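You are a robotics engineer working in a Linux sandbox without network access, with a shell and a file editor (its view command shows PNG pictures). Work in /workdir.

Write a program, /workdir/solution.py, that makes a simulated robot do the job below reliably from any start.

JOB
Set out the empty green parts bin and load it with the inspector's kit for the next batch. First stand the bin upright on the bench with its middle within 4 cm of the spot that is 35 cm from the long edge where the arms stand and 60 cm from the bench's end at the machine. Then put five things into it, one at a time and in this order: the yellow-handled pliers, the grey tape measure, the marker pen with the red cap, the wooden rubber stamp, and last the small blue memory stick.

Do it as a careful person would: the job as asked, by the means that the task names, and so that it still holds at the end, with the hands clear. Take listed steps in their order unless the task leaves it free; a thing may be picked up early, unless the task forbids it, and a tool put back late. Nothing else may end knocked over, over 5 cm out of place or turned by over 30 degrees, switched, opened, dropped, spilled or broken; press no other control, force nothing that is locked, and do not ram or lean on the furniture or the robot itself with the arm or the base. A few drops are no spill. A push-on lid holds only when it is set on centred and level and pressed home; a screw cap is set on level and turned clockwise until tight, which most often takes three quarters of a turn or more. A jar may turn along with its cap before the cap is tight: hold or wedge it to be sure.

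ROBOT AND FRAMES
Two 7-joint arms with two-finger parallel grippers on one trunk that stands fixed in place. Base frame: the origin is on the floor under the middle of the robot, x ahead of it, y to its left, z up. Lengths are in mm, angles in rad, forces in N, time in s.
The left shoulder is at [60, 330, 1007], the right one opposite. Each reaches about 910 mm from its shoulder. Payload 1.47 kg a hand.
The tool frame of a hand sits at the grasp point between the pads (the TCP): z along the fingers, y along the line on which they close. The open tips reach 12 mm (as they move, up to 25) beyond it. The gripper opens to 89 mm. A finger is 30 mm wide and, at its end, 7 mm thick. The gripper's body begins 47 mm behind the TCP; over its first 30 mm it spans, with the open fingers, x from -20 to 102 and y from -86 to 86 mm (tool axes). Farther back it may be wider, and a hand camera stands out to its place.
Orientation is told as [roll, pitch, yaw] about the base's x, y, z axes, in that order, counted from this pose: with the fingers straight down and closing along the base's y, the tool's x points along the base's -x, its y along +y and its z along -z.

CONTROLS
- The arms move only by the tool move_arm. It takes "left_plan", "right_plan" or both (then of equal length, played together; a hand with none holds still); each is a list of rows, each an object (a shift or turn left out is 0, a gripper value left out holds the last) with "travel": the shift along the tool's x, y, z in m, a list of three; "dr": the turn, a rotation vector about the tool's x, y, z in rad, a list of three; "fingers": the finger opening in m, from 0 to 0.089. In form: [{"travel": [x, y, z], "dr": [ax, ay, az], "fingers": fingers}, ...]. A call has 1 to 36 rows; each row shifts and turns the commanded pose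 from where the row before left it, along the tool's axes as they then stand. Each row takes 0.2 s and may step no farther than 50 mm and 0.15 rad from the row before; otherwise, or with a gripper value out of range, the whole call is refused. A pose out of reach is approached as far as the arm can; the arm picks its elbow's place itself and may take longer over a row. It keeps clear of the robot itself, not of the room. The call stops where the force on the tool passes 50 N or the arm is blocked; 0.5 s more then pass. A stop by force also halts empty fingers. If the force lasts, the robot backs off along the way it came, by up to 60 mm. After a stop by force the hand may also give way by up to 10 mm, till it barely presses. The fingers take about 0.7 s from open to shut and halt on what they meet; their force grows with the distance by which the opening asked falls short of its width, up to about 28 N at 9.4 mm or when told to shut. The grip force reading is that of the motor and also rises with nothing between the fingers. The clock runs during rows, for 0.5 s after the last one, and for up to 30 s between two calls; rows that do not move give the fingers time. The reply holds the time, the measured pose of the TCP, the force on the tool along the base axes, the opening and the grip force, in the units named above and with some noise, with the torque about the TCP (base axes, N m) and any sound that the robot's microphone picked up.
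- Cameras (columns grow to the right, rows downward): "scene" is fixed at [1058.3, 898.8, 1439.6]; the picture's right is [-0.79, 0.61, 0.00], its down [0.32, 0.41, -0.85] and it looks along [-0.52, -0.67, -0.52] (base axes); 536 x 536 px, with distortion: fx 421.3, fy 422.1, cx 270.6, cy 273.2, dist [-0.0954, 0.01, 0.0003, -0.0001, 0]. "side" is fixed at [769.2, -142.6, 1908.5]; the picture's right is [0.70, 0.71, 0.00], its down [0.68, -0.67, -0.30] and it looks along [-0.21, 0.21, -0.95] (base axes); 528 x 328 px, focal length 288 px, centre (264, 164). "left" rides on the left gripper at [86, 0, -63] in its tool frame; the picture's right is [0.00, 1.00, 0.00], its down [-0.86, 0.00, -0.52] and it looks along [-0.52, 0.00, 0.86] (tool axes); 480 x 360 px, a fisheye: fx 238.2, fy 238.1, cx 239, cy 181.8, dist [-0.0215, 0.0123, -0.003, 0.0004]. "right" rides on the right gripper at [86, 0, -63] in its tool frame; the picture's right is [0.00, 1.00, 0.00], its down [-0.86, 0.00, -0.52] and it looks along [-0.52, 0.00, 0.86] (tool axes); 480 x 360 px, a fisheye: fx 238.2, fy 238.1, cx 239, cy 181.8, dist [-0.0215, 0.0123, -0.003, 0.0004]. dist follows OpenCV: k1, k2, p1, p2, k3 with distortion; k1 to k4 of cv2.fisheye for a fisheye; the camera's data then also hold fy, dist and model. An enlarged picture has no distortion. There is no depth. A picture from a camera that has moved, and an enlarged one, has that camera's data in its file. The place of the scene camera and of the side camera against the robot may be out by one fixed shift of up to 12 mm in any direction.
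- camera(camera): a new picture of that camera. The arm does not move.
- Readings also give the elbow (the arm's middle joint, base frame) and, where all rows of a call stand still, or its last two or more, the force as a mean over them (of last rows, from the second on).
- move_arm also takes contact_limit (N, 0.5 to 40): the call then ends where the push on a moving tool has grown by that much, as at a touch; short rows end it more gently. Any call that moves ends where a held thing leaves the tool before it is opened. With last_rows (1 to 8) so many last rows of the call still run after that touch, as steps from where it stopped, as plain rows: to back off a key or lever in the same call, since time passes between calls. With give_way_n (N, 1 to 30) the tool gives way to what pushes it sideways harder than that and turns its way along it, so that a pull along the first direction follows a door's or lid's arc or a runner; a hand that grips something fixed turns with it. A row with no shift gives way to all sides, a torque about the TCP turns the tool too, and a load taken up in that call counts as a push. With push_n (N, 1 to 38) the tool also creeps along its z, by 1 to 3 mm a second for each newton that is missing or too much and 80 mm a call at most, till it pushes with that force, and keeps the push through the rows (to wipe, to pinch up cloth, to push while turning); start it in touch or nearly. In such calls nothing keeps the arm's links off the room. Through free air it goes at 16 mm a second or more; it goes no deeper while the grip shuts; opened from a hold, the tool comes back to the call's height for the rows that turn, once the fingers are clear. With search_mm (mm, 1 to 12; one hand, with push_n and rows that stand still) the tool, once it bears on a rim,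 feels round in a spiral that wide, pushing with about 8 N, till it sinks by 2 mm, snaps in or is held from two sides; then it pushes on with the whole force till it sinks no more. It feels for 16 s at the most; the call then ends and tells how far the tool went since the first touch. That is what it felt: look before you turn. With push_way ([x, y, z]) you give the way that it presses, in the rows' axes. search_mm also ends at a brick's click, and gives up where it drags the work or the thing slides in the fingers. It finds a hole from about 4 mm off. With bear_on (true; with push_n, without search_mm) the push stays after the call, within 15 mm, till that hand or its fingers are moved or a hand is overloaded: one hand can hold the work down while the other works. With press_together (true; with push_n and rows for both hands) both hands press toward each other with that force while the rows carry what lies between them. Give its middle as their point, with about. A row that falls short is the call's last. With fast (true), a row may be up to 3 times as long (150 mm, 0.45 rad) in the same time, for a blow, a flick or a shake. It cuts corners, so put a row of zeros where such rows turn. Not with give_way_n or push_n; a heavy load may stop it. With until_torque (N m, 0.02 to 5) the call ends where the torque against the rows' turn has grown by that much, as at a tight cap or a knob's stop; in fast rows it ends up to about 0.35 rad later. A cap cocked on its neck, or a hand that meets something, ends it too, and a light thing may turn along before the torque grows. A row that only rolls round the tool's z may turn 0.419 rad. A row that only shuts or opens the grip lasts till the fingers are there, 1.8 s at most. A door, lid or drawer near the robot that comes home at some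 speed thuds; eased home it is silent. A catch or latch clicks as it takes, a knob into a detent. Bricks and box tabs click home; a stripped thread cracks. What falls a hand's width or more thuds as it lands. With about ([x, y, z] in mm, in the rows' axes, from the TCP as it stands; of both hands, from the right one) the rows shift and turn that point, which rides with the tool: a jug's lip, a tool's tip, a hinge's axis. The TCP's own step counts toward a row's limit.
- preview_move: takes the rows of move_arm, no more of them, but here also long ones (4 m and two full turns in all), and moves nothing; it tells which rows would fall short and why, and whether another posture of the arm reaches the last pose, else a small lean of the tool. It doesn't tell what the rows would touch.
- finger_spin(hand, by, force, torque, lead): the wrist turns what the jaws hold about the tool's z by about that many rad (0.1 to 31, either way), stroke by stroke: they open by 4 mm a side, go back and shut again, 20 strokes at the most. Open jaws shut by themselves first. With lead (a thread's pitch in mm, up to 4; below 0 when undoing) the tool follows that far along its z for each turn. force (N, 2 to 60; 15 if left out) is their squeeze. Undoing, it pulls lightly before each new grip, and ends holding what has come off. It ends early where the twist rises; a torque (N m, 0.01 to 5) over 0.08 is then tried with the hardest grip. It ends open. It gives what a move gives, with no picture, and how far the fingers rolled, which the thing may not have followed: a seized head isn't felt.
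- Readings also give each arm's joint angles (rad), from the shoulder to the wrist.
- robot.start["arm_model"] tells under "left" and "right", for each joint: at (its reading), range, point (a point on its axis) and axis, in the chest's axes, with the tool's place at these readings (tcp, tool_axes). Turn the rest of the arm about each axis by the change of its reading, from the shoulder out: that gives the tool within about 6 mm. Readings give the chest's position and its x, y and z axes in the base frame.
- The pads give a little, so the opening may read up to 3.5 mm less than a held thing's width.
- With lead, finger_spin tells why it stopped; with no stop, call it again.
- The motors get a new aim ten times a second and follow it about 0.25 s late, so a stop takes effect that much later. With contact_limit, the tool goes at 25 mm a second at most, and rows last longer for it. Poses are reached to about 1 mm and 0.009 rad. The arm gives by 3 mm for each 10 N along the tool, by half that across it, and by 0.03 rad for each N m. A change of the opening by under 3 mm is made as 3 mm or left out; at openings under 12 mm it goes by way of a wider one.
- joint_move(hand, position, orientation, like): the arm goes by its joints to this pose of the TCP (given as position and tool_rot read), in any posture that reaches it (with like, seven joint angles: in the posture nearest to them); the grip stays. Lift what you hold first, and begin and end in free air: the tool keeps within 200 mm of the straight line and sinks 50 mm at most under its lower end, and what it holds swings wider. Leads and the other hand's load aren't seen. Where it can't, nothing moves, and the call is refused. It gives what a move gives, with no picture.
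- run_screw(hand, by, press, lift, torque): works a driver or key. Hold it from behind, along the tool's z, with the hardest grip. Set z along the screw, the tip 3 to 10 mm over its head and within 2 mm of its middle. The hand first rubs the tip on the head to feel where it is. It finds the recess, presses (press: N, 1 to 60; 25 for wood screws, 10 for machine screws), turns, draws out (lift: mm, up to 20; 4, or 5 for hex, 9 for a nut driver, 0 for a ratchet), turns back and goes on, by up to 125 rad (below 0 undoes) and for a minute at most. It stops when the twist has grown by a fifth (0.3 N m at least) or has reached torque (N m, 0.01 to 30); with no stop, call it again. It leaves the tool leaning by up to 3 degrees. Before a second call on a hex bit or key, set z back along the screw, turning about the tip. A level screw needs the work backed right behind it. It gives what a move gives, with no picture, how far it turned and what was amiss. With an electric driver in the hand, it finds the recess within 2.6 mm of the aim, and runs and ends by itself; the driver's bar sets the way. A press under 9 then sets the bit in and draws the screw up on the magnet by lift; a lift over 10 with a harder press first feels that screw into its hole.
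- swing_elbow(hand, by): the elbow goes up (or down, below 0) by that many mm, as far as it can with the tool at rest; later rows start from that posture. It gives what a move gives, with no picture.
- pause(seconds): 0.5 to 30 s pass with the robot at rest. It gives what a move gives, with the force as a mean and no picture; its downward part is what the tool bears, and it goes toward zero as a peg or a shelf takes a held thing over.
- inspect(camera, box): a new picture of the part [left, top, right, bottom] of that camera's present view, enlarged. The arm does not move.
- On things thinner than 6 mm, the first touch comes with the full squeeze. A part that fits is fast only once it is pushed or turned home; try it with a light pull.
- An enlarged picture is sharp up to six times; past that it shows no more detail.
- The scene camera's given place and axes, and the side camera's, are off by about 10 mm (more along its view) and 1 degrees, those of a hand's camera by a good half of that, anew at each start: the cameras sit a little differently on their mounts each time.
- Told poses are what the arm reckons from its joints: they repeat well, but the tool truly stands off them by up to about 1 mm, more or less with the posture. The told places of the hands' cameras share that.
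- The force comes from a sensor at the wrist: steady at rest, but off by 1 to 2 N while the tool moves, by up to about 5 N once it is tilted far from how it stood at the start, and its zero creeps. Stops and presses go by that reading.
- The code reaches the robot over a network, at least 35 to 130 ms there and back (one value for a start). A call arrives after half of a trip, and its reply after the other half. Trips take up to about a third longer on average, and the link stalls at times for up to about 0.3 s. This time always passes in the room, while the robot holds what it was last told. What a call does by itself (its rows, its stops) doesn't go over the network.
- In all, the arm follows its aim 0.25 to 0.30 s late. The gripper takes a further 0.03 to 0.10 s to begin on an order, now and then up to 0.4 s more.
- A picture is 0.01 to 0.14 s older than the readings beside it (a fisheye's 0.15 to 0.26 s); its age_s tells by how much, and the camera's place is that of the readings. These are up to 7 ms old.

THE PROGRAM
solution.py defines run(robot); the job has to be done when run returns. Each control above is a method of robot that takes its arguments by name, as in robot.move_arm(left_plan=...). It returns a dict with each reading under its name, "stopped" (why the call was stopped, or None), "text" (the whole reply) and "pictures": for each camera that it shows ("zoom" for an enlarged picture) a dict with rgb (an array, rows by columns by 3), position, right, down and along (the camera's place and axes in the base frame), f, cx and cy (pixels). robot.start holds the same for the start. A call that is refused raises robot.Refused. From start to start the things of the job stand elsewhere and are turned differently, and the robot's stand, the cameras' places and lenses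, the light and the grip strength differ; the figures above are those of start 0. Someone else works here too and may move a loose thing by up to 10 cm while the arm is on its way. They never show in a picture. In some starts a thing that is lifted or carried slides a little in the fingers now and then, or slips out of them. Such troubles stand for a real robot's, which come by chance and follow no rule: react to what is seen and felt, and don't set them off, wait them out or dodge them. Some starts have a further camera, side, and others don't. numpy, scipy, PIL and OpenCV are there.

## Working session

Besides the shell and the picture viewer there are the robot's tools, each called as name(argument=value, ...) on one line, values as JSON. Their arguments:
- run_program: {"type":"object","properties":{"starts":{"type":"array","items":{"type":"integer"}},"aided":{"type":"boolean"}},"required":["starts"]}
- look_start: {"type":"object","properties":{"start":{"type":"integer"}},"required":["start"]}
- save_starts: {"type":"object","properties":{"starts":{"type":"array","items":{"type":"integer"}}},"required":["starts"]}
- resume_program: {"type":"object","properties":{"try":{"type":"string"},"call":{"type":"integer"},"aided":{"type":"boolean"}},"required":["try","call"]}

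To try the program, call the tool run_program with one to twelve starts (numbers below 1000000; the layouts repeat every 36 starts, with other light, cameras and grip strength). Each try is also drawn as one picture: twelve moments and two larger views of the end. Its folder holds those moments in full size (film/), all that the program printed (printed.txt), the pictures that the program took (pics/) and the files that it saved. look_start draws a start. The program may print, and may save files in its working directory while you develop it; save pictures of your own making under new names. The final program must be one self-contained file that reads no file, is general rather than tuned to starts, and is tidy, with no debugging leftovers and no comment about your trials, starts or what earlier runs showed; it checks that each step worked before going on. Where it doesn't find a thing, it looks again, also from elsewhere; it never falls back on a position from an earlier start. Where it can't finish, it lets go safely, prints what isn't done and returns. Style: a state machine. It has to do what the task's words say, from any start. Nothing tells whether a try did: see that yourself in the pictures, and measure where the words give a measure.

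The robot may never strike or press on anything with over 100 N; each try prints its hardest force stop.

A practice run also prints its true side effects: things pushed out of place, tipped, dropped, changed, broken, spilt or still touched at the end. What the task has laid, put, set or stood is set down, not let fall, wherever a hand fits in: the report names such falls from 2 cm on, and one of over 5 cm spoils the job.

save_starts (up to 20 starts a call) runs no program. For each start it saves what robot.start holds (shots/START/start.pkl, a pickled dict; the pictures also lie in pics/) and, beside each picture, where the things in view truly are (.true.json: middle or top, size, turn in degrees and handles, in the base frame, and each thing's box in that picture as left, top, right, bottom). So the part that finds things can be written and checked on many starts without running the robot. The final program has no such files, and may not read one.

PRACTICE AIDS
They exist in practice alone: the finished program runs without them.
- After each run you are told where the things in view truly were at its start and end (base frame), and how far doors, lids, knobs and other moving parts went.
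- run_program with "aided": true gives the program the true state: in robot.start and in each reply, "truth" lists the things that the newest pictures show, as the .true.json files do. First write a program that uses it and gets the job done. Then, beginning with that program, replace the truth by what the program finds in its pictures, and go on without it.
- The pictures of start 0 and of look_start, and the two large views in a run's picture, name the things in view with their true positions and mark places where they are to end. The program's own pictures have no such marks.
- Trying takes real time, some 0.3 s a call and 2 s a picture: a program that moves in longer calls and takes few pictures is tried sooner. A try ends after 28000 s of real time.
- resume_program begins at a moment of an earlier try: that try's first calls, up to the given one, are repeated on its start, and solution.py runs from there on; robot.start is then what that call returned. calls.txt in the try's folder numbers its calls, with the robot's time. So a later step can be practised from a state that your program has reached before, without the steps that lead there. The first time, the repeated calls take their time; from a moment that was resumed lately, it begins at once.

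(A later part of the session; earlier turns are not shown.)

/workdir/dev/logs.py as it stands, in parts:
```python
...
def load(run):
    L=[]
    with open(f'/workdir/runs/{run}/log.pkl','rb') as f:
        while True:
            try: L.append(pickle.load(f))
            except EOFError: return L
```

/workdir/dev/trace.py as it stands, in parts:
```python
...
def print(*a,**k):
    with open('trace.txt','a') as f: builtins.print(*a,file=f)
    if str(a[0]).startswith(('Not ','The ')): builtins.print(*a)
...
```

```bash
cd /workdir/dev; cat src/40_arms.py src/60_job.py
```

```text
# ---------------------------------------------------------------- moving

FREE_STEP, LOADED_STEP, CREEP_STEP, TURN_STEP, MOST_ROWS = 45.0, 30.0, 2.0, 0.13, 36
TOUCH = 3.0  # N
PARKED = {"left": np.array([380.0, 430.0, 1140.0]), "right": np.array([380.0, -380.0, 1140.0])}


def between(start, end, step):
    """Poses from after the start up to the end, none more than a row from the one before."""
    swing = Rotation.from_matrix(start[:3, :3].T @ end[:3, :3]).as_rotvec()
    shift = end[:3, 3] - start[:3, 3]
    count = int(max(np.linalg.norm(shift) / step, np.linalg.norm(swing) / TURN_STEP) - 1e-6) + 1
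    share = np.arange(1, count + 1)[:, None] / count
    return list(pose(start[:3, :3] @ Rotation.from_rotvec(share * swing).as_matrix(), start[:3, 3] + share * shift))


def row(start, end):
    change = np.linalg.inv(start) @ end
    return {"travel": (change[:3, 3] / 1000).tolist(), "dr": Rotation.from_matrix(change[:3, :3]).as_rotvec().tolist()}


def apart(a, b):
    """The distance and the angle between two poses."""
    return np.linalg.norm(a[:3, 3] - b[:3, 3]), Rotation.from_matrix(a[:3, :3].T @ b[:3, :3]).magnitude()


class Arm:
    def __init__(self, robot, side):
        self.robot, self.side = robot, side
        self.read(robot.start)

    def read(self, reply):
        rotation = Rotation.from_euler("xyz", reply[f"{self.side}_tool_rot"]).as_matrix() @ TOLD_ZERO
        self.tool = pose(rotation, reply[f"{self.side}_position"])
        self.width = reply[f"{self.side}_gripper_width"]
        return reply["stopped"]

    @property
    def points(self):
        return hand_points(float(np.clip(round(self.width), 0, FULL_OPEN)))

    def play(self, rows, **limits):
        return self.read(self.robot.move_arm(**{f"{self.side}_plan": rows}, **limits))

    def move(self, path, step=FREE_STEP, **limits):
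        """Go through the poses. Returns why the arm stopped on the way, or None."""
        while path:
            corners = [self.tool] + path
            path = [fine for a, b in zip(corners, path) for fine in between(a, b, step)]
            part, path = path[:MOST_ROWS], path[MOST_ROWS:]
            stopped = self.play([row(a, b) for a, b in zip([self.tool] + part, part)], **limits)
            if stopped:
                return stopped
        return None

    def arrive(self, path, step=FREE_STEP):
        """Go through the poses and true up the last. Tells whether the tool got there."""
        if self.move(path, step):
            return False
        if (np.array(apart(self.tool, path[-1])) > (1.2, 0.012)).any():
            self.move(path[-1:], step)
        return (np.array(apart(self.tool, path[-1])) < (8, 0.05)).all()

    def lower(self, end, beyond, touch):
        """Go straight down to a pose, and `beyond` it, but stop at a touch. Returns why it stopped, or None."""
        near = raised(end, min(12, max(self.tool[2, 3] - end[2, 3], 0)))
        return self.move([near], contact_limit=touch) or self.move([raised(end, -beyond)], CREEP_STEP, contact_limit=touch)

    def rise(self, height, step=LOADED_STEP, **limits):
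        path = [raised(self.tool, part) for part in (min(height, 5), min(height, 15), height)]
        return self.move(list(within_reach(self.side, np.stack(path))), step, **limits)

    def open_to(self, opening):
        return self.play([{"fingers": min(opening, FULL_OPEN) / 1000}])

    def settle(self):
        self.read(self.robot.pause(seconds=0.5))
# ---------------------------------------------------------------- the state machine

MOST_CARRIES = 12  # tries for each thing
WIDTH_LEEWAY = (-5.0, 6.0)


class State(Enum):
    SURVEY = auto()
    PLAN = auto()
    APPROACH = auto()
    GRASP = auto()
    CARRY = auto()
    SET_DOWN = auto()
    CHECK = auto()
    FINISH = auto()
    DONE = auto()


class CannotFinish(Exception):
    pass


class Job:
    def __init__(self, robot):
        self.robot, self.world = robot, World()
        self.arms = {side: Arm(robot, side) for side in SHOULDER}
        self.eyes = Eyes(robot, self.world, self.arms, self.go)
        self.carry = None
        self.holding = False
        self.shunned = []  # places in the bin where the thing in hand met something
        self.tries = dict.fromkeys(MODELS, 0)

    @property
    def arm(self):
        return self.arms[self.carry.side]

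    def run(self):
        steps = {State.SURVEY: self.survey, State.PLAN: self.plan, State.APPROACH: self.approach,
                 State.GRASP: self.grasp, State.CARRY: self.transport, State.SET_DOWN: self.set_down,
                 State.CHECK: self.check, State.FINISH: self.finish}
        state = State.SURVEY
        while state is not State.DONE:
            state = steps[state]()

    # ---- what is left to do

    def bin_placed(self):
        bin_, target = self.world.things[BIN], self.world.bin_target()
        off_spot = np.linalg.norm((bin_.centre - self.world.bench.spot)[:2])
        distance, angle = apart(bin_.pose, target.pose)
        return off_spot < SPOT_TOLERANCE - 6 and distance < 10 and angle < 0.15

    def undone(self):
        return [BIN] * (not self.bin_placed()) + [name for name in KIT if not self.world.in_bin(name)]

    # ---- moves

    def go(self, side, end):
        """Take a hand, with what it holds, over the things to a pose; the other arm makes room first."""
        other = self.arms["left" if side == "right" else "right"]
        self.park(other)
        return self.travel(self.arms[side], end)

    def travel(self, arm, end):
        points, without, step = arm.points, (), FREE_STEP
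        if self.holding and arm is self.arm:
            name = self.carry.thing.name
            without = self.world.riding_with(name)
            points, step = np.vstack([points, place(self.carry.hold, MODELS[name].points)]), LOADED_STEP
        path = route(arm.side, arm.tool, end, points, self.world.obstacles(without), self.world.bench.top)
        if path[-1][2, 3] < end[2, 3] + 1 or place(end, points)[:, 2].min() > self.world.bench.top + 60:
            path.append(within_reach(arm.side, end))
        return arm.arrive(path, step)

    def park(self, arm):
        if np.linalg.norm(arm.tool[:3, 3] - PARKED[arm.side]) > 30:
            self.travel(arm, tool_pose(arm.side, PARKED[arm.side], np.zeros(3), 0.0))

    def still_held(self):
        low, high = WIDTH_LEEWAY
        width = self.carry.grip.width
        return max(width + low, 1.0) < self.arm.width < width + high

    def let_go(self):
        self.arm.open_to(self.arm.width + RELEASE_GAP + 2)
        self.holding = False
        self.withdraw()

    def withdraw(self):
        """Rise from a thing with a light hand."""
        if self.arm.rise(HOVER, contact_limit=2 * TOUCH):
            self.arm.open_to(self.arm.width + RELEASE_GAP)
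            self.arm.rise(HOVER, contact_limit=6 * TOUCH)

    # ---- states

    def survey(self):
        self.eyes.survey()
        self.world.choose_loader()
        return State.PLAN

    def plan(self):
        undone = self.undone()
        if not undone:
            return State.FINISH
        name = undone[0]
        self.tries[name] += 1
        if self.tries[name] > MOST_CARRIES:
            raise CannotFinish(f"too many tries with the {name}")
        self.carry = choose_carry(self.world, name)
        if self.carry is None:
            raise CannotFinish(f"no clear way to carry the {name}")
        self.shunned = []
        return State.APPROACH

    def approach(self):
        carry, name = self.carry, self.carry.thing.name
        self.park(self.arms["left" if carry.side == "right" else "right"])
        if not self.go(carry.side, raised(carry.pick, HOVER)):
            return State.CHECK
        self.arm.open_to(FULL_OPEN)
        seen = self.eyes.look(carry.side, name)
        if seen is None:
            return State.CHECK
        distance, angle = apart(seen.pose, carry.thing.pose)
        if seen.rest is not carry.thing.rest or distance > 10 or angle > 0.12:
            return State.PLAN
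        self.carry = replace(carry, thing=seen)
        return State.GRASP

    def grasp(self):
        arm, carry = self.arm, self.carry
        arm.open_to(approach_opening(carry.grip))
        arm.arrive([within_reach(arm.side, raised(carry.pick, HOVER))])
        pick, flat = carry.pick, carry.grip.low < 4
        # Flat things are taken just over the top, which the tips feel for first.
        tips_high = place(pick, arm.points)[:, 2].min() - self.world.bench.top if flat else 0.0
        touched = arm.lower(raised(pick, -tips_high), 4.0 * flat, TOUCH)
        if arm.tool[2, 3] > pick[2, 3] - tips_high + 5:
            self.withdraw()
            return State.CHECK
        arm.move([raised(arm.tool, max(tips_high, 1.0)) if touched else pick])
        arm.open_to(0)
        if not self.still_held():
            arm.open_to(approach_opening(carry.grip))
            self.withdraw()
            return State.CHECK
        self.holding = True
        return State.CARRY

    def transport(self):
        carry = self.carry
        stopped = self.arm.rise(20)
        arrived = not stopped and self.travel(self.arm, carry.put)
        if not self.still_held():
            return self.lost()
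        if not arrived:
            raise CannotFinish(f"the arm was stopped with the {carry.thing.name} in hand")
        return State.SET_DOWN

    def lost(self):
        print(f"The {self.carry.thing.name} slipped out of the fingers.")
        self.holding = False
        self.withdraw()
        return State.CHECK

    def set_down(self):
        arm, carry = self.arm, self.carry
        into_bin = carry.final and carry.thing.name != BIN
        arm.lower(carry.put, 24 if into_bin else 10, carry.thing.model.weight + 2)
        if not self.still_held():
            return self.lost()
        early = arm.tool[2, 3] - carry.put[2, 3]
        if into_bin and early > 20 and len(self.shunned) < 3:
            self.shunned.append(carry.end)
            self.carry = Planner(self.world, carry.thing).to_seat(carry.grip, carry.hold, self.shunned)
            return State.CARRY
        self.world.update(settled(carry.thing, arm.tool @ carry.hold, self.world.bench.top + BIN_WALL * into_bin))
        self.let_go()
        return State.CHECK

    def check(self):
        """See where the thing last handled is now, and the bin too once it is being loaded."""
        name = self.carry.thing.name
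        self.arm.open_to(FULL_OPEN)
        if not (self.eyes.look(self.carry.side, name) or self.eyes.search(name)):
            raise CannotFinish(f"the {name} can't be found")
        if name != BIN and self.world.in_bin(name):
            self.eyes.look(self.carry.side, BIN)
        return State.PLAN

    def finish(self):
        for arm in self.arms.values():
            self.park(arm)
        return State.DONE


def settled(thing, let_go_at, support):
    """A thing as it will rest after it is let go in this pose."""
    model = thing.model
    return Thing(thing.name, model.rests[0], model.resting(model.rests[0], *let_go_at[:2, 3], heading(let_go_at[:3, 0]), support))


def run(robot):
    job = Job(robot)
    try:
        job.run()
    except CannotFinish as trouble:
        print(f"Not finished: {trouble}.")
```

```bash
cd /workdir/dev; for f in aided_eyes.py truth.py trace.py logs.py cam.py mont.py simplan.py; do echo "#### $f"; cat $f; done; ls /workdir /workdir/runs
```

```text
#### aided_eyes.py
def gaze(side, target, distance, spin, tilt):
    """A tool pose from which the hand's camera looks at the target."""
    rotation = turn(Z, heading(target - SHOULDER[side]) + spin) @ FINGERS_DOWN @ turn(Y, tilt)
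    axis = rotation @ turn(Y, -CAMERA_LEAN) @ Z
    return within_reach(side, pose(rotation, target - distance * axis - rotation @ CAMERA_PLACE))

LOOKOUT = {"left": np.array([720.0, 210.0, 740.0]), "right": np.array([640.0, -240.0, 740.0])}
GAZES = ((-1.9, 0.1), (1.9, 0.1), (0.0, 1.0), (0.0, 0.54))
import pickle
class Eyes:
    def __init__(s, robot, world, arms, go):
        s.robot, s.world, s.arms, s.go = robot, world, arms, go; s.log=[]; s.truth={}
        for c,p in robot.start['pictures'].items(): s.note('start',c,p,robot.start,None)
    def note(s,tag,side,pic,r,name):
        for t in r.get('truth',[]): s.truth[t['name']]=t
        a=s.arms.get(side)
        rec=dict(tag=tag,side=side,pic=pic,truth=dict(s.truth),fresh=[t['name'] for t in r.get('truth',[])],name=name,tool=a.tool if a else None,width=a.width if a else None,
                 believed={k:(MODELS[k].rests.index(t.rest) if False else [i for i,q in enumerate(MODELS[k].rests) if q is t.rest][0],t.pose) for k,t in s.world.things.items()},loaded=set(s.world.loaded))
        with open('log.pkl','ab') as f: pickle.dump(rec,f)
    def shot(s,side,tag,name=None,box=None):
        r=s.robot.camera(camera=side) if box is None else s.robot.inspect(camera=side,box=box)
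        pic=list(r['pictures'].values())[0]; s.note(tag,side,pic,r,name); return pic,r
    def thing(s,name):
        t=s.truth[name]; th=truth_thing(t)
        if t['tilt']>12: print('   truth',t)
        th.pose[2,3]+=max(0,t['foot_top_z'][0]-720)*(t['foot_top_z'][0]>721.5)
        return th
    def survey(s):
        s.world.bench=Bench(720.,np.array([470.,-620,720]),0.)
        for side in ('right','left'):
            for spin,tilt in GAZES:
                ok=s.go(side,gaze(side,LOOKOUT[side],430,spin,tilt)); s.arms[side].settle(); s.shot(side,'survey')
        s.world.bench=truth_bench(s.truth['robot bench'])
        for k in MODELS: s.world.update(s.thing(k))
    def look(s,side,name):
        s.arms[side].settle(); pic,r=s.shot(side,'look',name)
        if name not in [t['name'] for t in r['truth']]: print('   not in view',name); return None
        th=s.thing(name)
        uv=project(pic,th.points); c=(uv.min(0)+uv.max(0))/2; h=max((uv.max(0)-uv.min(0)).max()/2*1.3+10,40)
        box=[int(max(c[0]-h,0)),int(max(c[1]-h,0)),int(min(c[0]+h,480)),int(min(c[1]+h,360))]
        s.shot(side,'zoom',name,box)
        d=apart(th.pose,s.world.things[name].pose); print('   look',name,'moved %.1f %.2f'%d,np.round(th.centre),'tilt',s.truth[name]['tilt'])
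        s.world.update(th); return th
    def search(s,name):
        s.shot('scene','search',name); th=s.thing(name); s.world.update(th); return th
#### truth.py
def truth_thing(t,top=720.):
    m=MODELS[t['name']]; yaw=np.radians(t['yaw']+(90 if t['name']==BIN else 0))
    c=np.array(t['centre'],float)
    if t['name']==PLIERS: c=c+level(yaw+np.pi/2)*8*(1 if t['tilt']<90 else -1)
    return Thing(t['name'],m.rests[0],m.resting(m.rests[0],c[0],c[1],yaw,top))
def truth_bench(t):
    return Bench(720.,np.array([t['top'][0]-160-350,t['top'][1]-85-600,720.]),0.)
def truth_world(n):
    import json,glob
    w=World()
    for f in sorted(glob.glob(f'/workdir/shots/{n}/pics/*.true.json')):
        for t in json.load(open(f))['things']:
            if t['name']=='robot bench': w.bench=truth_bench(t)
            elif t['name'] in MODELS: w.things[t['name']]=truth_thing(t)
    w.choose_loader(); return w
#### trace.py
def _trace():
    import functools,time
    for n in ('survey','plan','approach','grasp','transport','set_down','check','finish'):
        f=getattr(Job,n)
        def g(self,f=f,n=n):
            t0=time.process_time(); r=f(self); c=self.carry; x=''
            if c is not None:
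                a=self.arm
                if n=='plan' and r is State.APPROACH: x=f"{c.thing.name} {c.side} w{c.grip.width} final={c.final} cost {c.cost:.1f} from {np.round(c.thing.centre)} to {np.round(c.end[:3,3])}"
                if n=='grasp': x=f"width {a.width} off {np.round(a.tool[:3,3]-c.pick[:3,3],1)}"
                if n=='transport': x=f"width {a.width} off {np.round(a.tool[:3,3]-c.put[:3,3],1)}"
            if x or n not in('approach','check'): print(f"[{_CLK[0]:.0f}s #{_CLK[1]}] {n}->{r.name} {x} cpu{time.process_time()-t0:.1f}")
            return r
        setattr(Job,n,g)
    rd=Arm.read
    def read(self,reply):
        s=rd(self,reply); _CLK[0]=reply['clock']; self.last=reply
        if s: print('   stop',self.side,np.round(self.tool[:3,3],1),s[:70],reply[self.side+'_ft_force'])
        if 'ound' in reply['text']: print('   SOUND',[l for l in reply['text'].splitlines() if 'ound' in l])
        return s
    Arm.read=read
    lg=Job.let_go
    def let_go(self):
        print('   let go at',np.round(self.arm.tool[:3,3]-self.carry.put[:3,3],1),'w',self.arm.width); lg(self)
    Job.let_go=let_go
    ar=Arm.arrive
    def arrive(self,path,*a):
        ok=ar(self,path,*a)
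        if not ok: print('   NOT ARRIVED',np.round(path[-1][:3,3]),np.round(apart(self.tool,path[-1]),2),self.last[self.side+'_joint angles'],self.last['text'][:200])
        return ok
    Arm.arrive=arrive
_CLK=[0,0]; _trace()
class _Count:
    def __init__(s,r): s._r=r
    def __getattr__(s,k):
        v=getattr(s._r,k)
        if callable(v) and k!='Refused':
            def f(*a,**kw): _CLK[1]+=1; return v(*a,**kw)
            return f
        return v
_run=run
def run(robot): _run(_Count(robot))
import builtins
def print(*a,**k):
    with open('trace.txt','a') as f: builtins.print(*a,file=f)
    if str(a[0]).startswith(('Not ','The ')): builtins.print(*a)
np.set_printoptions(suppress=True)
#### logs.py
import pickle,sys,glob
sys.path.insert(0,'/workdir/dev')
from mont import mont
def load(run):
    L=[]
    with open(f'/workdir/runs/{run}/log.pkl','rb') as f:
        while True:
            try: L.append(pickle.load(f))
            except EOFError: return L
#### cam.py
import numpy as np,cv2
def project(c,P):
    P=np.asarray(P,float); D=P-c['position']
    x,y,z=D@c['right'],D@c['down'],D@c['along']
    m=c.get('model'); fy=c.get('fy',c['f'])
    if m=='fisheye':
        r=np.hypot(x,y)+1e-9; t=np.arctan2(r,z); k=c['dist']; t2=t*t
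        td=t*(1+t2*(k[0]+t2*(k[1]+t2*(k[2]+t2*k[3])))); a,b=x/r*td,y/r*td
    else:
        z=np.maximum(z,1e-3);a,b=x/z,y/z
        if m=='radial':
            k1,k2,p1,p2,k3=c['dist']; r2=a*a+b*b; g=1+r2*(k1+r2*(k2+r2*k3))
            a,b=a*g+2*p1*a*b+p2*(r2+2*a*a),b*g+p1*(r2+2*b*b)+2*p2*a*b
    return np.stack([c['f']*a+c['cx'],fy*b+c['cy']],-1)
def rays(c,uv):
    uv=np.asarray(uv,float); sh=uv.shape[:-1]; uv=uv.reshape(-1,1,2)
    K=np.array([[c['f'],0,c['cx']],[0,c.get('fy',c['f']),c['cy']],[0,0,1.]])
    m=c.get('model')
    if m=='fisheye': n=cv2.fisheye.undistortPoints(uv,K,np.array(c['dist'],float))
    else: n=cv2.undistortPoints(uv,K,np.array(c['dist'],float) if m else None)
    n=n.reshape(-1,2); d=n[:,:1]*c['right']+n[:,1:]*c['down']+c['along']
    return (d/np.linalg.norm(d,axis=1,keepdims=True)).reshape(*sh,3)
def onplane(c,uv,z):
    d=rays(c,uv); return c['position']+d*((z-c['position'][2])/d[...,2:3])
def plane_view(c,o,ex,ey,xr,yr,res):
    xs=np.arange(xr[0],xr[1],res);ys=np.arange(yr[0],yr[1],res)
    P=o+xs[None,:,None]*ex+ys[:,None,None]*ey
    uv=project(c,P).astype(np.float32)
    return cv2.remap(c['rgb'],uv[...,0],uv[...,1],cv2.INTER_CUBIC)
def grid(im,xr,yr,res,step=20):
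    im=im.copy();ov=im.copy()
    for x in range(int(np.ceil(xr[0]/step))*step,int(xr[1]),step):
        u=int(round((x-xr[0])/res));cv2.line(ov,(u,0),(u,im.shape[0]),(255,0,255),1);cv2.putText(im,str(x),(u+1,10),0,0.35,(255,255,0),1);cv2.putText(ov,str(x),(u+1,10),0,0.35,(255,255,0),1)
    for y in range(int(np.ceil(yr[0]/step))*step,int(yr[1]),step):
        v=int(round((y-yr[0])/res));cv2.line(ov,(0,v),(im.shape[1],v),(255,0,255),1);cv2.putText(im,str(y),(0,v-1),0,0.35,(255,255,0),1);cv2.putText(ov,str(y),(0,v-1),0,0.35,(255,255,0),1)
    return cv2.addWeighted(im,0.65,ov,0.35,0)
def gamma(im,g=0.5): return (255*(im/255.)**g).astype(np.uint8)
#### mont.py
import cv2,numpy as np,pickle,sys
def mont(ims,cols,out='/tmp/m.png',tags=None,scale=1):
    ims=[np.ascontiguousarray(i) for i in ims]
    if scale!=1: ims=[cv2.resize(i,None,fx=scale,fy=scale,interpolation=cv2.INTER_AREA if scale<1 else cv2.INTER_CUBIC) for i in ims]
    H=max(i.shape[0] for i in ims);W=max(i.shape[1] for i in ims)
    o=np.zeros((H*((len(ims)+cols-1)//cols),W*cols,3),np.uint8)
    for k,i in enumerate(ims):
        i=i.copy()
        if tags: cv2.putText(i,str(tags[k]),(5,18),0,0.55,(255,255,0),2)
        o[k//cols*H:k//cols*H+i.shape[0],k%cols*W:k%cols*W+i.shape[1]]=i
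    cv2.imwrite(out,o[:,:,::-1])
if __name__=='__main__':
    L=pickle.load(open(sys.argv[1],'rb')); tags=sys.argv[3:]
    L=[l for l in L if not tags or l['tag'] in tags]
    mont([l['pic']['rgb'] for l in L],int(sys.argv[2]),tags=[l['tag'] for l in L])
#### simplan.py
import sys,time
for f in('src/10_geometry','src/25_world','src/30_planner','truth'): exec(open(f'/workdir/dev/{f}.py').read())
def desc(c):
    if c is None: return 'NONE'
    return f"{c.thing.name.split()[-1][:4]}{'>' if c.final else '~'}{c.side[0]}{c.grip.width:.0f}c{c.cost:.0f}"+('' if c.final else f"@{c.end[0,3]:.0f},{c.end[1,3]:.0f}")
def settle(c):
    t=c.thing; m=t.model; yaw=heading(c.end[:3,0]); 
    low=place(c.end,m.points)[:,2].min()
    return Thing(t.name,m.rests[0],m.resting(m.rests[0],*c.end[:2,3],yaw,low))
def sim(w,tag):
    t0=time.time(); out=[f'{tag} {w.loader[0]}']
    for k in (BIN,)+KIT:
        for i in range(7):
            c=choose_carry(w,k); out.append(desc(c))
            if c is None:
                out.append('('+k+')'); w.update(w.bin_target()) if k==BIN else w.loaded.add(k)
                break
            w.update(settle(c))
            if c.final: break
        else: out.append('LOOP')
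    print(*out,f'{time.time()-t0:.0f}s',flush=True)
if __name__=='__main__':
  for n in map(int,sys.argv[1:]): sim(truth_world(n),n)
/workdir:
__pycache__
dev
pics
runs
shots
solution.py
start0

/workdir/runs:
003_start0
004_start0
005_start0
006_start0
007_start0
008_start1
008_start14
008_start19
008_start2
008_start21
008_start25
008_start27
008_start28
008_start3
008_start32
008_start34
008_start8
009_start3
010_start12
010_start4
```

```bash
cd /workdir/dev; cat arr.py; echo ------; cat /tmp/joint.py; echo ------; cat /tmp/j3.py; cat /workdir/shots/0/pics/000_scene.true.json | head -c 5000; ls /workdir/shots/0/pics; nproc; free -g
```

```text
import sys,time,pickle
for f in('src/10_geometry','src/25_world','src/30_planner'): exec(open(f'/workdir/dev/{f}.py').read())
sys.path.insert(0,'/workdir/dev'); from mont import mont
def cma(f,x,sig,gens,rng,lam=40):
    N=len(x);mu=lam//2;wt=np.log(mu+.5)-np.log(np.arange(1,mu+1));wt/=wt.sum();me=1/(wt**2).sum()
    cc=4/(N+4);cs=(me+2)/(N+me+5);c1=2/((N+1.3)**2+me)*3;cm=min(1-c1,3*2*(me-2+1/me)/((N+2)**2+me));ds=1+cs
    pc=np.zeros(N);ps=np.zeros(N);C=np.eye(N);best=(1e9,x)
    for g in range(gens):
        d,B=np.linalg.eigh(C);d=np.sqrt(np.maximum(d,1e-12));z=rng.normal(size=(lam,N));y=(z*d)@B.T;Xs=x+sig*y;Xc=np.clip(Xs,0,1)
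        v=f(Xc)+50*((Xs-Xc)**2).sum(1);o=np.argsort(v)[:mu]
        if v[o[0]]<best[0]:best=(v[o[0]],Xc[o[0]])
        yw=wt@y[o];x=x+sig*yw;ps=(1-cs)*ps+np.sqrt(cs*(2-cs)*me)*(B@(wt@z[o]));pc=(1-cc)*pc+np.sqrt(cc*(2-cc)*me)*yw
        C=(1-c1-cm)*C+c1*np.outer(pc,pc)+cm*(y[o].T*wt)@y[o];sig*=np.exp(cs/ds*(np.linalg.norm(ps)/np.sqrt(N)-1))
    return best
def sf(v,least,ample): return 4*np.maximum((ample-v)/(ample-least),0)**2
mb=MODELS[BIN]; BIN0=Thing(BIN,mb.rests[0],mb.resting(mb.rests[0],0,0,0,720)); WALL=Obstacles(banked_walls(BIN0))
def seat(n,g,hold,x,y,askew,pitch,roll,lift):
    m=MODELS[n]; facing=heading(hold[...,0,:3])
    rot=turn(Z,askew)@turn(Y,pitch)@turn(X,roll)@turn(Z,-facing); poses=pose(rot,vector(x,y,0))
    lowest=place(poses,m.points)[...,2].min(-1); tips=place(poses@np.linalg.inv(hold),hand_points(release_opening(g)))[...,2].min(-1)
    return raised(poses,723+lift-np.minimum(lowest,tips)),np.maximum(lowest-tips,0)
def draw(things,n,g,tool):
    im=np.full((560,400,3),255,np.uint8)
    for ax,off in(((0,1),(250,150)),((0,2),(250,540+720*1.3))):
        f=lambda P:cv2.convexHull((P[:,ax]*(1.3,-1.3)+off).astype(np.int32))
        for p in BIN0.solid: cv2.polylines(im,[f(p)],True,(0,120,0),1)
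        for t in things:
            for p in t.parts: cv2.polylines(im,[f(p)],True,(0,0,0),1)
        for i,p in enumerate(hand_parts(release_opening(g))):
            if i not in(7,9): cv2.polylines(im,[f(place(tool,p))],True,(255,0,0),1)
    return im
------
exec(open('/workdir/dev/arr.py').read())
GG={PLIERS:Grip((-10,0,0),Y,50,1,12),TAPE:Grip((0,0,5),Y,32,38,14),PEN:Grip((0,0,0),Y,17,2,35),STAMP:Grip((0,0,24),Y,32,51,0,True),STICK:Grip((-6,0,0),Y,18,1.5,10)}
AS={PLIERS:(.3,.6),TAPE:(.06,.06),PEN:(.3,.55),STAMP:(.08,.08),STICK:(.6,.6)}
PW={PLIERS:(10,2),TAPE:(150,150),PEN:(25,2),STAMP:(100,100),STICK:(3,3)}
TH={n:Thing(n,MODELS[n].rests[0],MODELS[n].resting(MODELS[n].rests[0],0,0,0,723)) for n in KIT}; LOC={n:Obstacles(TH[n].parts) for n in KIT}
def bounds(pf):
    FC={PLIERS:pf,TAPE:np.pi,PEN:np.pi,STAMP:np.pi,STICK:np.pi}; lo=[];hi=[]
    for n in KIT:
        g=GG[n];sw=2.5 if g.round else 1e-3
        b=np.array([(FC[n]-sw,FC[n]+sw),(-g.slide-1e-3,g.slide+1e-3),(-.2,.82),(-100,80),(-55,55),(-1.6,1.6),(-AS[n][0],AS[n][0]),(-AS[n][1],AS[n][1]),(0,20 if n in(PEN,STICK) else 1e-3)]); lo+=list(b[:,0]);hi+=list(b[:,1])
    return np.array(lo+[-.5]),np.array(hi+[.5])
def ev(S,D,detail=False,upto=5):
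    tot=2*S[:,-1]**2;fr={};info={}
    BW=pose(turn(Z,.4+S[:,-1]),np.array([60+D*np.cos(.4),-330+D*np.sin(.4),0]))
    for i,n in enumerate(KIT[:upto]):
        s=S[:,9*i:9*i+9].T;g=GG[n];m=MODELS[n];h=holds(m,m.rests[0],g,*s[:3]);poses,gap=seat(n,g,h,*s[3:]);tools=poses@np.linalg.inv(h)
        hand=place(tools,hand_points(release_opening(g)));load=place(poses,m.points);tw=BW@tools
        reach=np.minimum(reach_left('right',tw),reach_left('right',raised(tw,100))+4)
        hc=WALL.clearance(hand,14.); ins=(BIN_FOOT-BIN_WALL-np.abs(load[...,:2])).min((-1,-2)); fall=poses[:,2,3]-TH[n].pose[2,3]-s[8]
        c=sf(reach,0,10)+sf(hc,0,11)+sf(ins,0,7)+sf(-gap,-14,-3)+sf(-fall,-22,-12)+PW[n][0]*s[6]**2+PW[n][1]*s[7]**2+0.7*(s[1]/max(g.slide,1))**2+1.0*s[2]**2
        sup=s[8]+0.;ho=lo_=np.full(len(S),14.)
        for a,inv in fr.items():
            f=lambda P:P@np.swapaxes(inv[:,:3,:3],1,2)+inv[:,None,:3,3]
            h_=LOC[a].clearance(f(hand),14.);l_=LOC[a].clearance(f(load),25.)
            if n in(PEN,STICK) and a in(PLIERS,PEN): c=c+sf(h_,-4,0)+sf(l_,-4,0); sup=np.minimum(sup,l_)
            else: c=c+sf(h_,0,10)+sf(l_,0,8); ho=np.minimum(ho,h_);lo_=np.minimum(lo_,l_)
        c=c+sf(-sup,-14,0)+0.05*s[8]
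        fr[n]=np.linalg.inv(pose(turn(Z,heading(poses[:,:3,0])),poses[:,:3,3]*(1,1,0))); tot=tot+c
        info[n]=dict(c=c[0],reach=reach[0],wall=hc[0],ins=ins[0],hand=ho[0],load=lo_[0],sup=sup[0],fall=fall[0],tool=tools[0],fr=fr[n][0])
    return info if detail else tot
def show(v,S,D):
    info=ev(S[None],D,True); print('total %.1f heading %.2f'%(v,S[-1]))
    for i,n in enumerate(KIT): print('  ',n[:6],np.round(S[9*i:9*i+9],2).tolist(),' '.join(f'{k} {x:.1f}' for k,x in info[n].items() if k not in('tool','fr')))
    return [draw([TH[a].at(np.linalg.inv(info[a]['fr'])@TH[a].pose) for a in KIT[:i+1]],n,GG[n],info[n]['tool'])[:300] for i,n in enumerate(KIT)]
if __name__=='__main__':
    D=848;seed=int(sys.argv[1]);rng=np.random.default_rng(seed);out=[];t0=time.time()
    while time.time()-t0<480:
        pf=np.pi*(len(out)%2); lo,hi=bounds(pf)
        S=np.array([pf,0,.74,rng.uniform(0,20),5 if pf==0 else -6,-.58,.12,.47,0]+[0]*36+[0.]); x=np.clip((S-lo)/(hi-lo),0,1)
        for i in range(1,5):
            best=(1e9,None)
            for k in range(2):
                def f(U):
                    A=np.tile(x,(len(U),1)); A[:,9*i:9*i+9]=U; return ev(lo+A*(hi-lo),D,upto=i+1)
                best=min(best,cma(f,rng.uniform(.15,.85,9),.25,30,rng,30),key=lambda r:r[0])
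            x[9*i:9*i+9]=best[1]
        v,x=cma(lambda U:ev(lo+U*(hi-lo),D),x,.05,230,rng);out.append((v,lo+x*(hi-lo)));print(round(pf),round(v,1),flush=True)
    pickle.dump(out,open(f'/tmp/joint{seed}.pkl','wb'))
------
__name__='x'
src=open('/tmp/joint.py').read().replace("sf(reach,0,10)+sf(hc,0,11)","sf(reach,-1,6)+sf(hc,0,12)").replace("sf(-fall,-22,-12)","sf(-fall,-24,-13)").replace("STICK:Grip((-6,0,0),Y,18,1.5,10)","STICK:Grip((-6,0,0),Y,18,1.5,14)").replace("STICK:(.6,.6)","STICK:(.9,.6)").replace("STICK:(3,3)","STICK:(1,2)").replace("(0,20 if n in(PEN,STICK)","(0,30 if n in(PEN,STICK)").replace("sf(h_,0,10)","sf(h_,0,12)").replace("sf(ins,0,7)","sf(ins,0,8)")
exec(src)
if len(sys.argv)>1:
  seed=int(sys.argv[1]); rng=np.random.default_rng(seed); D=845
  out=sorted(sum([pickle.load(open(f'/tmp/joint{s}.pkl','rb')) for s in(1,2)],[]),key=lambda r:r[0])[:14]; res=[]; t0=time.time()
  while time.time()-t0<300:
    S=out[rng.integers(14)][1]; lo,hi=bounds(np.pi*(S[0]>1)); x=np.clip((S-lo)/(hi-lo),0,1); i=4
    def f(U):
        A=np.tile(x,(len(U),1)); A[:,9*i:9*i+9]=U; return ev(lo+A*(hi-lo),D)
    x[36:45]=cma(f,rng.uniform(.15,.85,9),.25,30,rng,30)[1]
    v,x=cma(lambda U:ev(lo+U*(hi-lo),D),x,.04,300,rng);res.append((v,lo+x*(hi-lo)))
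  pickle.dump(res,open(f'/tmp/joint{seed}.pkl','wb'))
else:
  out=sorted(sum([pickle.load(open(f'/tmp/joint{s}.pkl','rb')) for s in(3,4)],[]),key=lambda r:r[0]); print([round(o[0],1) for o in out])
  for v,S in out[:3]: show(v,S,845)
{"time_s": 0.0, "things": [{"name": "parts bin", "centre": [788.0, 313.0, 782.0], "size": [150.0, 235.0, 125.0], "yaw": 0.0, "tilt": 0, "foot_top_z": [720.0, 845.0], "handles": [[787.0, 198.0, 785.0]], "box": [145, 315, 264, 449]}, {"name": "robot bench", "top": [1000.0, 85.0, 720.0], "size": [480.0, 1340.0], "yaw": 180.0, "box": [-15, 224, 472, 554]}, {"name": "pliers", "centre": [607.0, -163.0, 728.0], "size": [173.0, 40.0, 16.0], "yaw": -129.0, "tilt": 1, "foot_top_z": [718.0, 737.0], "handles": [[639.0, -137.0, 727.0]], "box": [177, 261, 186, 293]}, {"name": "tape measure", "centre": [879.0, -241.0, 753.0], "size": [72.0, 32.0, 67.0], "yaw": -36.0, "tilt": 1, "foot_top_z": [720.0, 787.0], "box": [73, 276, 100, 300]}, {"name": "marker pen", "centre": [640.0, -344.0, 729.0], "size": [135.0, 20.0, 18.0], "yaw": -75.0, "tilt": 0, "foot_top_z": [720.0, 738.0], "box": [133, 249, 162, 265]}, {"name": "rubber stamp", "centre": [559.0, 62.0, 759.0], "size": [62.0, 32.0, 78.0], "yaw": 48.0, "tilt": 0, "foot_top_z": [720.0, 798.0], "handles": [[559.0, 62.0, 781.0]], "box": [225, 283, 239, 312]}, {"name": "memory stick", "centre": [714.0, -165.0, 724.0], "size": [58.0, 18.0, 9.0], "yaw": 75.0, "tilt": 0, "foot_top_z": [720.0, 729.0], "box": [144, 282, 152, 294]}]}000_left.json
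000_left.png
000_left.true.json
000_right.json
000_right.png
000_right.true.json
000_scene.json
000_scene.png
000_scene.true.json
000_side.json
000_side.png
000_side.true.json
2
               total        used        free      shared  buff/cache   available
Mem:               3           0           3           0           0           3
Swap:              0           0           0
```

View /workdir/start0/pics/000_scene.png

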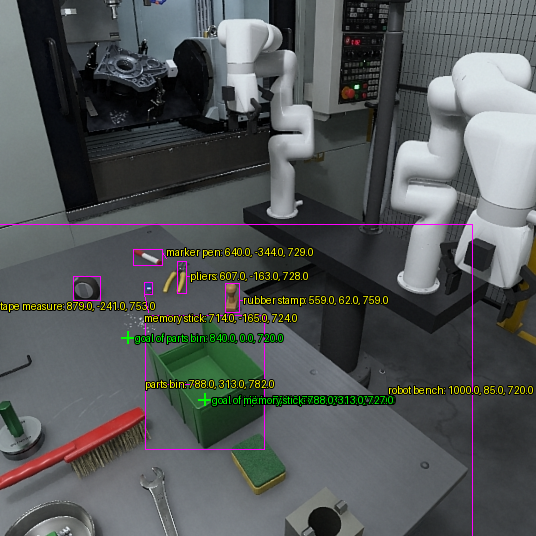

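```bash
cd /workdir/dev; python - <<'E'
import json,glob
import numpy as np
for n in range(36):
    T={}
    for f in sorted(glob.glob(f'/workdir/shots/{n}/pics/*.true.json')):
        for t in json.load(open(f))['things']: T[t['name']]=t
    print(n,' '.join(f"{k.split()[-1][:4]}({t['centre'][0]:.0f},{t['centre'][1]:.0f},y{t['yaw']:.0f},t{t['tilt']})" for k,t in T.items() if 'centre' in t), T['robot bench']['top'], len(glob.glob(f'/workdir/shots/{n}/pics/*side.png')))
E
python /tmp/j3.py
```

```text
0 bin(788,313,y0,t0) plie(607,-163,y-129,t1) meas(879,-241,y-36,t1) pen(640,-344,y-75,t0) stam(559,62,y48,t0) stic(714,-165,y75,t0) [1000.0, 85.0, 720.0] 1
1 bin(820,72,y-3,t0) plie(593,-132,y126,t1) meas(899,-256,y67,t1) pen(736,-307,y-99,t0) stam(591,17,y-26,t0) stic(774,-204,y-12,t0) [1050.0, 35.0, 720.0] 1
2 bin(788,332,y178,t0) plie(661,41,y71,t1) meas(786,-144,y79,t1) pen(679,-244,y-34,t0) stam(552,194,y-152,t0) stic(700,-100,y180,t0) [1000.0, 135.0, 720.0] 1
3 bin(806,182,y-75,t0) plie(635,-141,y-3,t1) meas(857,-311,y-131,t1) pen(685,-379,y-47,t0) stam(637,-12,y-157,t0) stic(710,-230,y-176,t0) [1050.0, 35.0, 720.0] 1
4 bin(764,53,y-8,t0) plie(560,-149,y152,t1) meas(803,-318,y6,t1) pen(654,-376,y27,t0) stam(571,39,y163,t0) stic(691,-221,y-133,t0) [1000.0, 35.0, 720.0] 1
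5 bin(750,235,y-90,t0) plie(534,-174,y-104,t1) meas(834,-244,y65,t1) pen(596,-295,y8,t0) stam(569,-12,y-160,t0) stic(640,-225,y-95,t0) [1000.0, 35.0, 720.0] 1
6 bin(750,285,y-90,t0) plie(660,25,y-113,t1) meas(838,-218,y-137,t1) pen(591,-298,y7,t0) stam(531,59,y-73,t0) stic(674,-200,y-81,t0) [1000.0, 85.0, 720.0] 1
7 bin(770,169,y-69,t0) plie(562,-131,y-65,t1) meas(808,-285,y118,t1) pen(640,-338,y145,t0) stam(544,61,y107,t0) stic(785,-187,y37,t0) [1000.0, 85.0, 720.0] 1
8 bin(751,264,y179,t0) plie(535,-60,y-96,t1) meas(823,-231,y106,t1) pen(648,-292,y91,t0) stam(625,74,y118,t0) stic(762,-119,y122,t0) [1000.0, 135.0, 720.0] 1
9 bin(766,262,y101,t0) plie(535,-80,y-122,t1) meas(769,-269,y3,t1) pen(629,-306,y155,t0) stam(545,112,y-26,t0) stic(692,-190,y-128,t0) [1000.0, 85.0, 720.0] 1
10 bin(780,291,y-94,t0) plie(571,-101,y-57,t1) meas(841,-237,y18,t1) pen(667,-344,y-54,t0) stam(582,93,y-133,t0) stic(740,-165,y-66,t0) [1000.0, 85.0, 720.0] 1
11 bin(764,121,y-46,t0) plie(563,-140,y97,t1) meas(823,-262,y157,t1) pen(600,-325,y61,t0) stam(544,65,y-45,t0) stic(708,-220,y-83,t0) [1000.0, 85.0, 720.0] 1
12 bin(750,235,y-90,t0) plie(632,-131,y93,t1) meas(809,-237,y78,t1) pen(630,-305,y122,t0) stam(561,23,y133,t0) stic(743,-210,y-173,t0) [1000.0, 35.0, 720.0] 1
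13 bin(783,205,y160,t0) plie(599,-149,y76,t1) meas(761,-351,y-126,t1) pen(625,-403,y-64,t0) stam(561,54,y78,t0) stic(688,-227,y-149,t0) [1000.0, 35.0, 720.0] 1
14 bin(796,373,y1,t0) plie(577,-29,y36,t1) meas(908,-160,y50,t1) pen(653,-199,y144,t0) stam(633,149,y-177,t0) stic(776,-103,y-27,t0) [1000.0, 135.0, 720.0] 1
15 bin(764,275,y3,t0) plie(680,21,y-91,t1) meas(854,-209,y-69,t1) pen(676,-300,y150,t0) stam(539,62,y85,t0) stic(707,-162,y24,t0) [1000.0, 85.0, 720.0] 1
16 bin(763,241,y-170,t0) plie(560,-64,y-166,t1) meas(789,-257,y-150,t1) pen(679,-388,y83,t0) stam(532,53,y56,t0) stic(700,-150,y-180,t0) [1000.0, 85.0, 720.0] 1
17 bin(803,253,y0,t0) plie(653,-3,y-92,t1) meas(800,-213,y99,t1) pen(656,-250,y46,t0) stam(555,135,y172,t0) stic(680,-140,y123,t0) [1000.0, 85.0, 720.0] 1
18 bin(807,270,y172,t0) plie(574,-99,y-147,t1) meas(789,-222,y-140,t1) pen(637,-246,y179,t0) stam(568,13,y74,t0) stic(700,-200,y180,t0) [1000.0, 35.0, 720.0] 1
19 bin(827,209,y13,t0) plie(592,-43,y91,t1) meas(843,-216,y-43,t1) pen(635,-305,y-122,t0) stam(587,124,y-172,t0) stic(739,-159,y-171,t0) [1050.0, 135.0, 720.0] 1
20 bin(774,263,y79,t0) plie(562,-58,y-144,t1) meas(829,-276,y107,t1) pen(643,-308,y-24,t0) stam(574,92,y44,t0) stic(719,-136,y-97,t0) [1000.0, 135.0, 720.0] 1
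21 bin(797,180,y82,t0) plie(562,-113,y-145,t1) meas(823,-250,y-75,t1) pen(675,-310,y79,t0) stam(591,97,y155,t0) stic(752,-191,y124,t0) [1000.0, 85.0, 720.0] 1
22 bin(750,335,y-90,t0) plie(538,-39,y111,t1) meas(820,-238,y-22,t1) pen(643,-348,y51,t0) stam(626,112,y-150,t0) stic(758,-132,y-159,t0) [1000.0, 135.0, 720.0] 1
23 bin(842,102,y11,t0) plie(613,-163,y-97,t1) meas(805,-225,y-8,t1) pen(660,-385,y-89,t0) stam(545,-84,y86,t0) stic(700,-200,y180,t0) [1000.0, 35.0, 720.0] 1
24 bin(855,216,y-95,t0) plie(584,-88,y-47,t1) meas(902,-173,y179,t1) pen(723,-297,y61,t0) stam(616,105,y-74,t0) stic(757,-112,y-21,t0) [1000.0, 135.0, 720.0] 1
25 bin(805,224,y-90,t0) plie(609,-3,y180,t1) meas(865,-234,y102,t1) pen(624,-264,y-53,t0) stam(563,93,y-61,t0) stic(823,-127,y-177,t0) [1000.0, 135.0, 720.0] 1
26 bin(801,217,y-168,t0) plie(600,-53,y-19,t1) meas(837,-220,y89,t1) pen(665,-352,y94,t0) stam(560,54,y12,t0) stic(708,-173,y-168,t0) [1000.0, 85.0, 720.0] 1
27 bin(750,335,y-90,t0) plie(537,-39,y-99,t1) meas(784,-118,y-131,t1) pen(598,-239,y93,t0) stam(556,141,y125,t0) stic(681,-61,y-12,t0) [1000.0, 135.0, 720.0] 1
28 bin(827,302,y174,t0) plie(607,76,y19,t1) meas(828,-160,y139,t1) pen(660,-266,y-4,t0) stam(582,183,y19,t0) stic(746,-107,y155,t0) [1000.0, 135.0, 720.0] 1
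29 bin(904,171,y91,t0) plie(651,-100,y71,t1) meas(874,-237,y160,t1) pen(658,-387,y-147,t0) stam(523,27,y-110,t0) stic(774,-180,y-38,t0) [1000.0, 85.0, 720.0] 1
30 bin(763,143,y95,t0) plie(555,-100,y50,t1) meas(808,-308,y64,t1) pen(623,-351,y-180,t0) stam(535,54,y150,t0) stic(673,-200,y-51,t0) [1000.0, 85.0, 720.0] 1
31 bin(784,188,y-89,t0) plie(600,-16,y144,t1) meas(828,-260,y-13,t1) pen(655,-358,y92,t0) stam(596,104,y161,t0) stic(726,-212,y55,t0) [1000.0, 35.0, 720.0] 1
32 bin(806,303,y174,t0) plie(570,-77,y48,t1) meas(873,-237,y-94,t1) pen(627,-333,y-146,t0) stam(531,68,y-85,t0) stic(684,-197,y-14,t0) [1000.0, 85.0, 720.0] 1
33 bin(820,110,y-6,t0) plie(564,-218,y-122,t1) meas(842,-296,y153,t1) pen(711,-378,y-142,t0) stam(548,-54,y89,t0) stic(758,-242,y6,t0) [1000.0, 35.0, 720.0] 1
34 bin(887,176,y155,t0) plie(566,-99,y-98,t1) meas(791,-148,y-90,t1) pen(611,-318,y-132,t0) stam(579,51,y-175,t0) stic(671,-122,y83,t0) [1000.0, 135.0, 720.0] 1
35 bin(791,344,y-3,t0) plie(521,-13,y-87,t1) meas(755,-190,y-115,t1) pen(629,-212,y78,t0) stam(610,203,y-179,t0) stic(668,-27,y20,t0) [1000.0, 135.0, 720.0] 1
[np.float64(9.1), np.float64(9.1), np.float64(9.2), np.float64(9.2), np.float64(9.3), np.float64(9.3), np.float64(9.3), np.float64(9.3), np.float64(9.4), np.float64(9.4), np.float64(9.4), np.float64(9.5), np.float64(9.5), np.float64(9.5), np.float64(9.6), np.float64(9.6), np.float64(9.6), np.float64(9.6), np.float64(9.7), np.float64(9.7), np.float64(9.7), np.float64(9.7), np.float64(9.7), np.float64(9.7), np.float64(9.8), np.float64(9.8), np.float64(9.8), np.float64(9.8), np.float64(9.8), np.float64(9.8), np.float64(9.8), np.float64(9.9), np.float64(10.0), np.float64(10.0), np.float64(10.1), np.float64(10.4), np.float64(10.9), np.float64(11.0), np.float64(11.7), np.float64(11.7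), np.float64(11.9), np.float64(12.0), np.float64(12.3), np.float64(12.4), np.float64(12.5), np.float64(12.7), np.float64(12.7), np.float64(12.7), np.float64(12.7), np.float64(12.8), np.float64(13.0), np.float64(13.0), np.float64(13.1), np.float64(13.6), np.float64(13.9), np.float64(14.1), np.float64(14.2), np.float64(14.4), np.float64(14.6), np.float64(14.8), np.float64(16.3), np.float64(16.4), np.float64(16.9), np.float64(17.0), np.float64(17.2), np.float64(17.3), np.float64(17.5), np.float64(17.7), np.float64(17.9), np.float64(18.0), np.float64(18.6), np.float64(18.8), np.float64(19.6), np.float64(19.6), np.float64(20.7), np.float64(20.9), np.float64(20.9), np.float64(22.5)]
total 9.1 heading -0.13
   pliers [0.0, -3.92, 0.76, 18.65, 4.84, -0.58, 0.04, 0.49, 0.0] c 2.5 reach 5.7 wall 5.8 ins 5.9 hand 14.0 load 14.0 sup 0.0 fall 14.2
   tape m [3.14, -1.26, 0.57, -66.95, -26.34, -0.71, -0.01, 0.02, 0.0] c 1.0 reach 34.4 wall 8.0 ins 6.6 hand 14.0 load 14.0 sup 0.0 fall 0.5
   marker [3.14, -19.99, 0.52, 23.94, 15.21, 0.62, -0.04, -0.31, 12.42] c 1.5 reach 5.7 wall 10.9 ins 8.1 hand 10.4 load 8.0 sup 1.1 fall 4.4
   rubber [1.75, 0.0, 0.47, -68.68, 25.25, 1.04, 0.02, -0.02, 0.0] c 0.6 reach 6.5 wall 10.4 ins 8.2 hand 11.4 load 6.5 sup 0.0 fall 0.9
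   memory [3.14, 10.65, 0.12, -1.84, 11.18, 0.38, -0.47, -0.01, 21.07] c 3.4 reach 5.7 wall 5.2 ins 40.9 hand 9.7 load 10.2 sup 3.7 fall 12.8
total 9.1 heading -0.09
   pliers [-0.0, -2.15, 0.78, 18.46, 4.8, -0.58, 0.05, 0.49, 0.0] c 2.4 reach 5.8 wall 6.1 ins 6.0 hand 14.0 load 14.0 sup 0.0 fall 14.4
   tape m [3.14, -2.88, 0.63, -66.09, -27.04, -0.67, 0.0, 0.01, 0.0] c 1.0 reach 46.5 wall 8.0 ins 6.6 hand 14.0 load 14.0 sup 0.0 fall 0.3
   marker [3.14, -27.35, 0.58, 23.51, 17.11, 0.59, 0.04, -0.28, 12.45] c 1.7 reach 5.7 wall 11.1 ins 7.8 hand 10.8 load 8.2 sup 0.4 fall 2.5
   rubber [4.81, 0.0, 0.48, -68.5, 24.08, 1.0, 0.03, -0.01, 0.0] c 0.6 reach 5.9 wall 11.3 ins 7.6 hand 10.8 load 6.9 sup 0.0 fall 0.9
   memory [3.14, 7.72, 0.14, -2.63, 11.54, 0.34, -0.44, 0.01, 20.69] c 3.4 reach 5.6 wall 4.7 ins 41.3 hand 8.9 load 8.0 sup 3.2 fall 11.9
total 9.2 heading -0.16
   pliers [-0.0, -2.34, 0.78, 18.6, 4.82, -0.58, 0.03, 0.5, 0.0] c 2.5 reach 5.6 wall 6.0 ins 6.0 hand 14.0 load 14.0 sup 0.0 fall 14.5
   tape m [3.14, -2.09, 0.58, -66.94, -26.89, -0.7, 0.0, -0.0, 0.0] c 1.1 reach 30.1 wall 8.1 ins 5.9 hand 14.0 load 14.0 sup 0.0 fall 0.0
   marker [3.14, -27.09, 0.53, 19.96, 17.57, 0.57, 0.01, -0.25, 12.94] c 1.7 reach 5.7 wall 10.4 ins 8.0 hand 10.3 load 7.7 sup 0.8 fall 2.1
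   rubber [4.82, 0.0, 0.45, -64.86, 21.46, 0.98, 0.03, -0.02, 0.0] c 0.5 reach 6.1 wall 13.0 ins 11.8 hand 11.1 load 6.7 sup 0.0 fall 1.0
   memory [3.14, 4.47, 0.24, 9.33, 14.97, 0.06, -0.38, 0.19, 21.58] c 3.4 reach 5.7 wall 4.8 ins 42.2 hand 9.5 load 14.0 sup 4.1 fall 11.9
```

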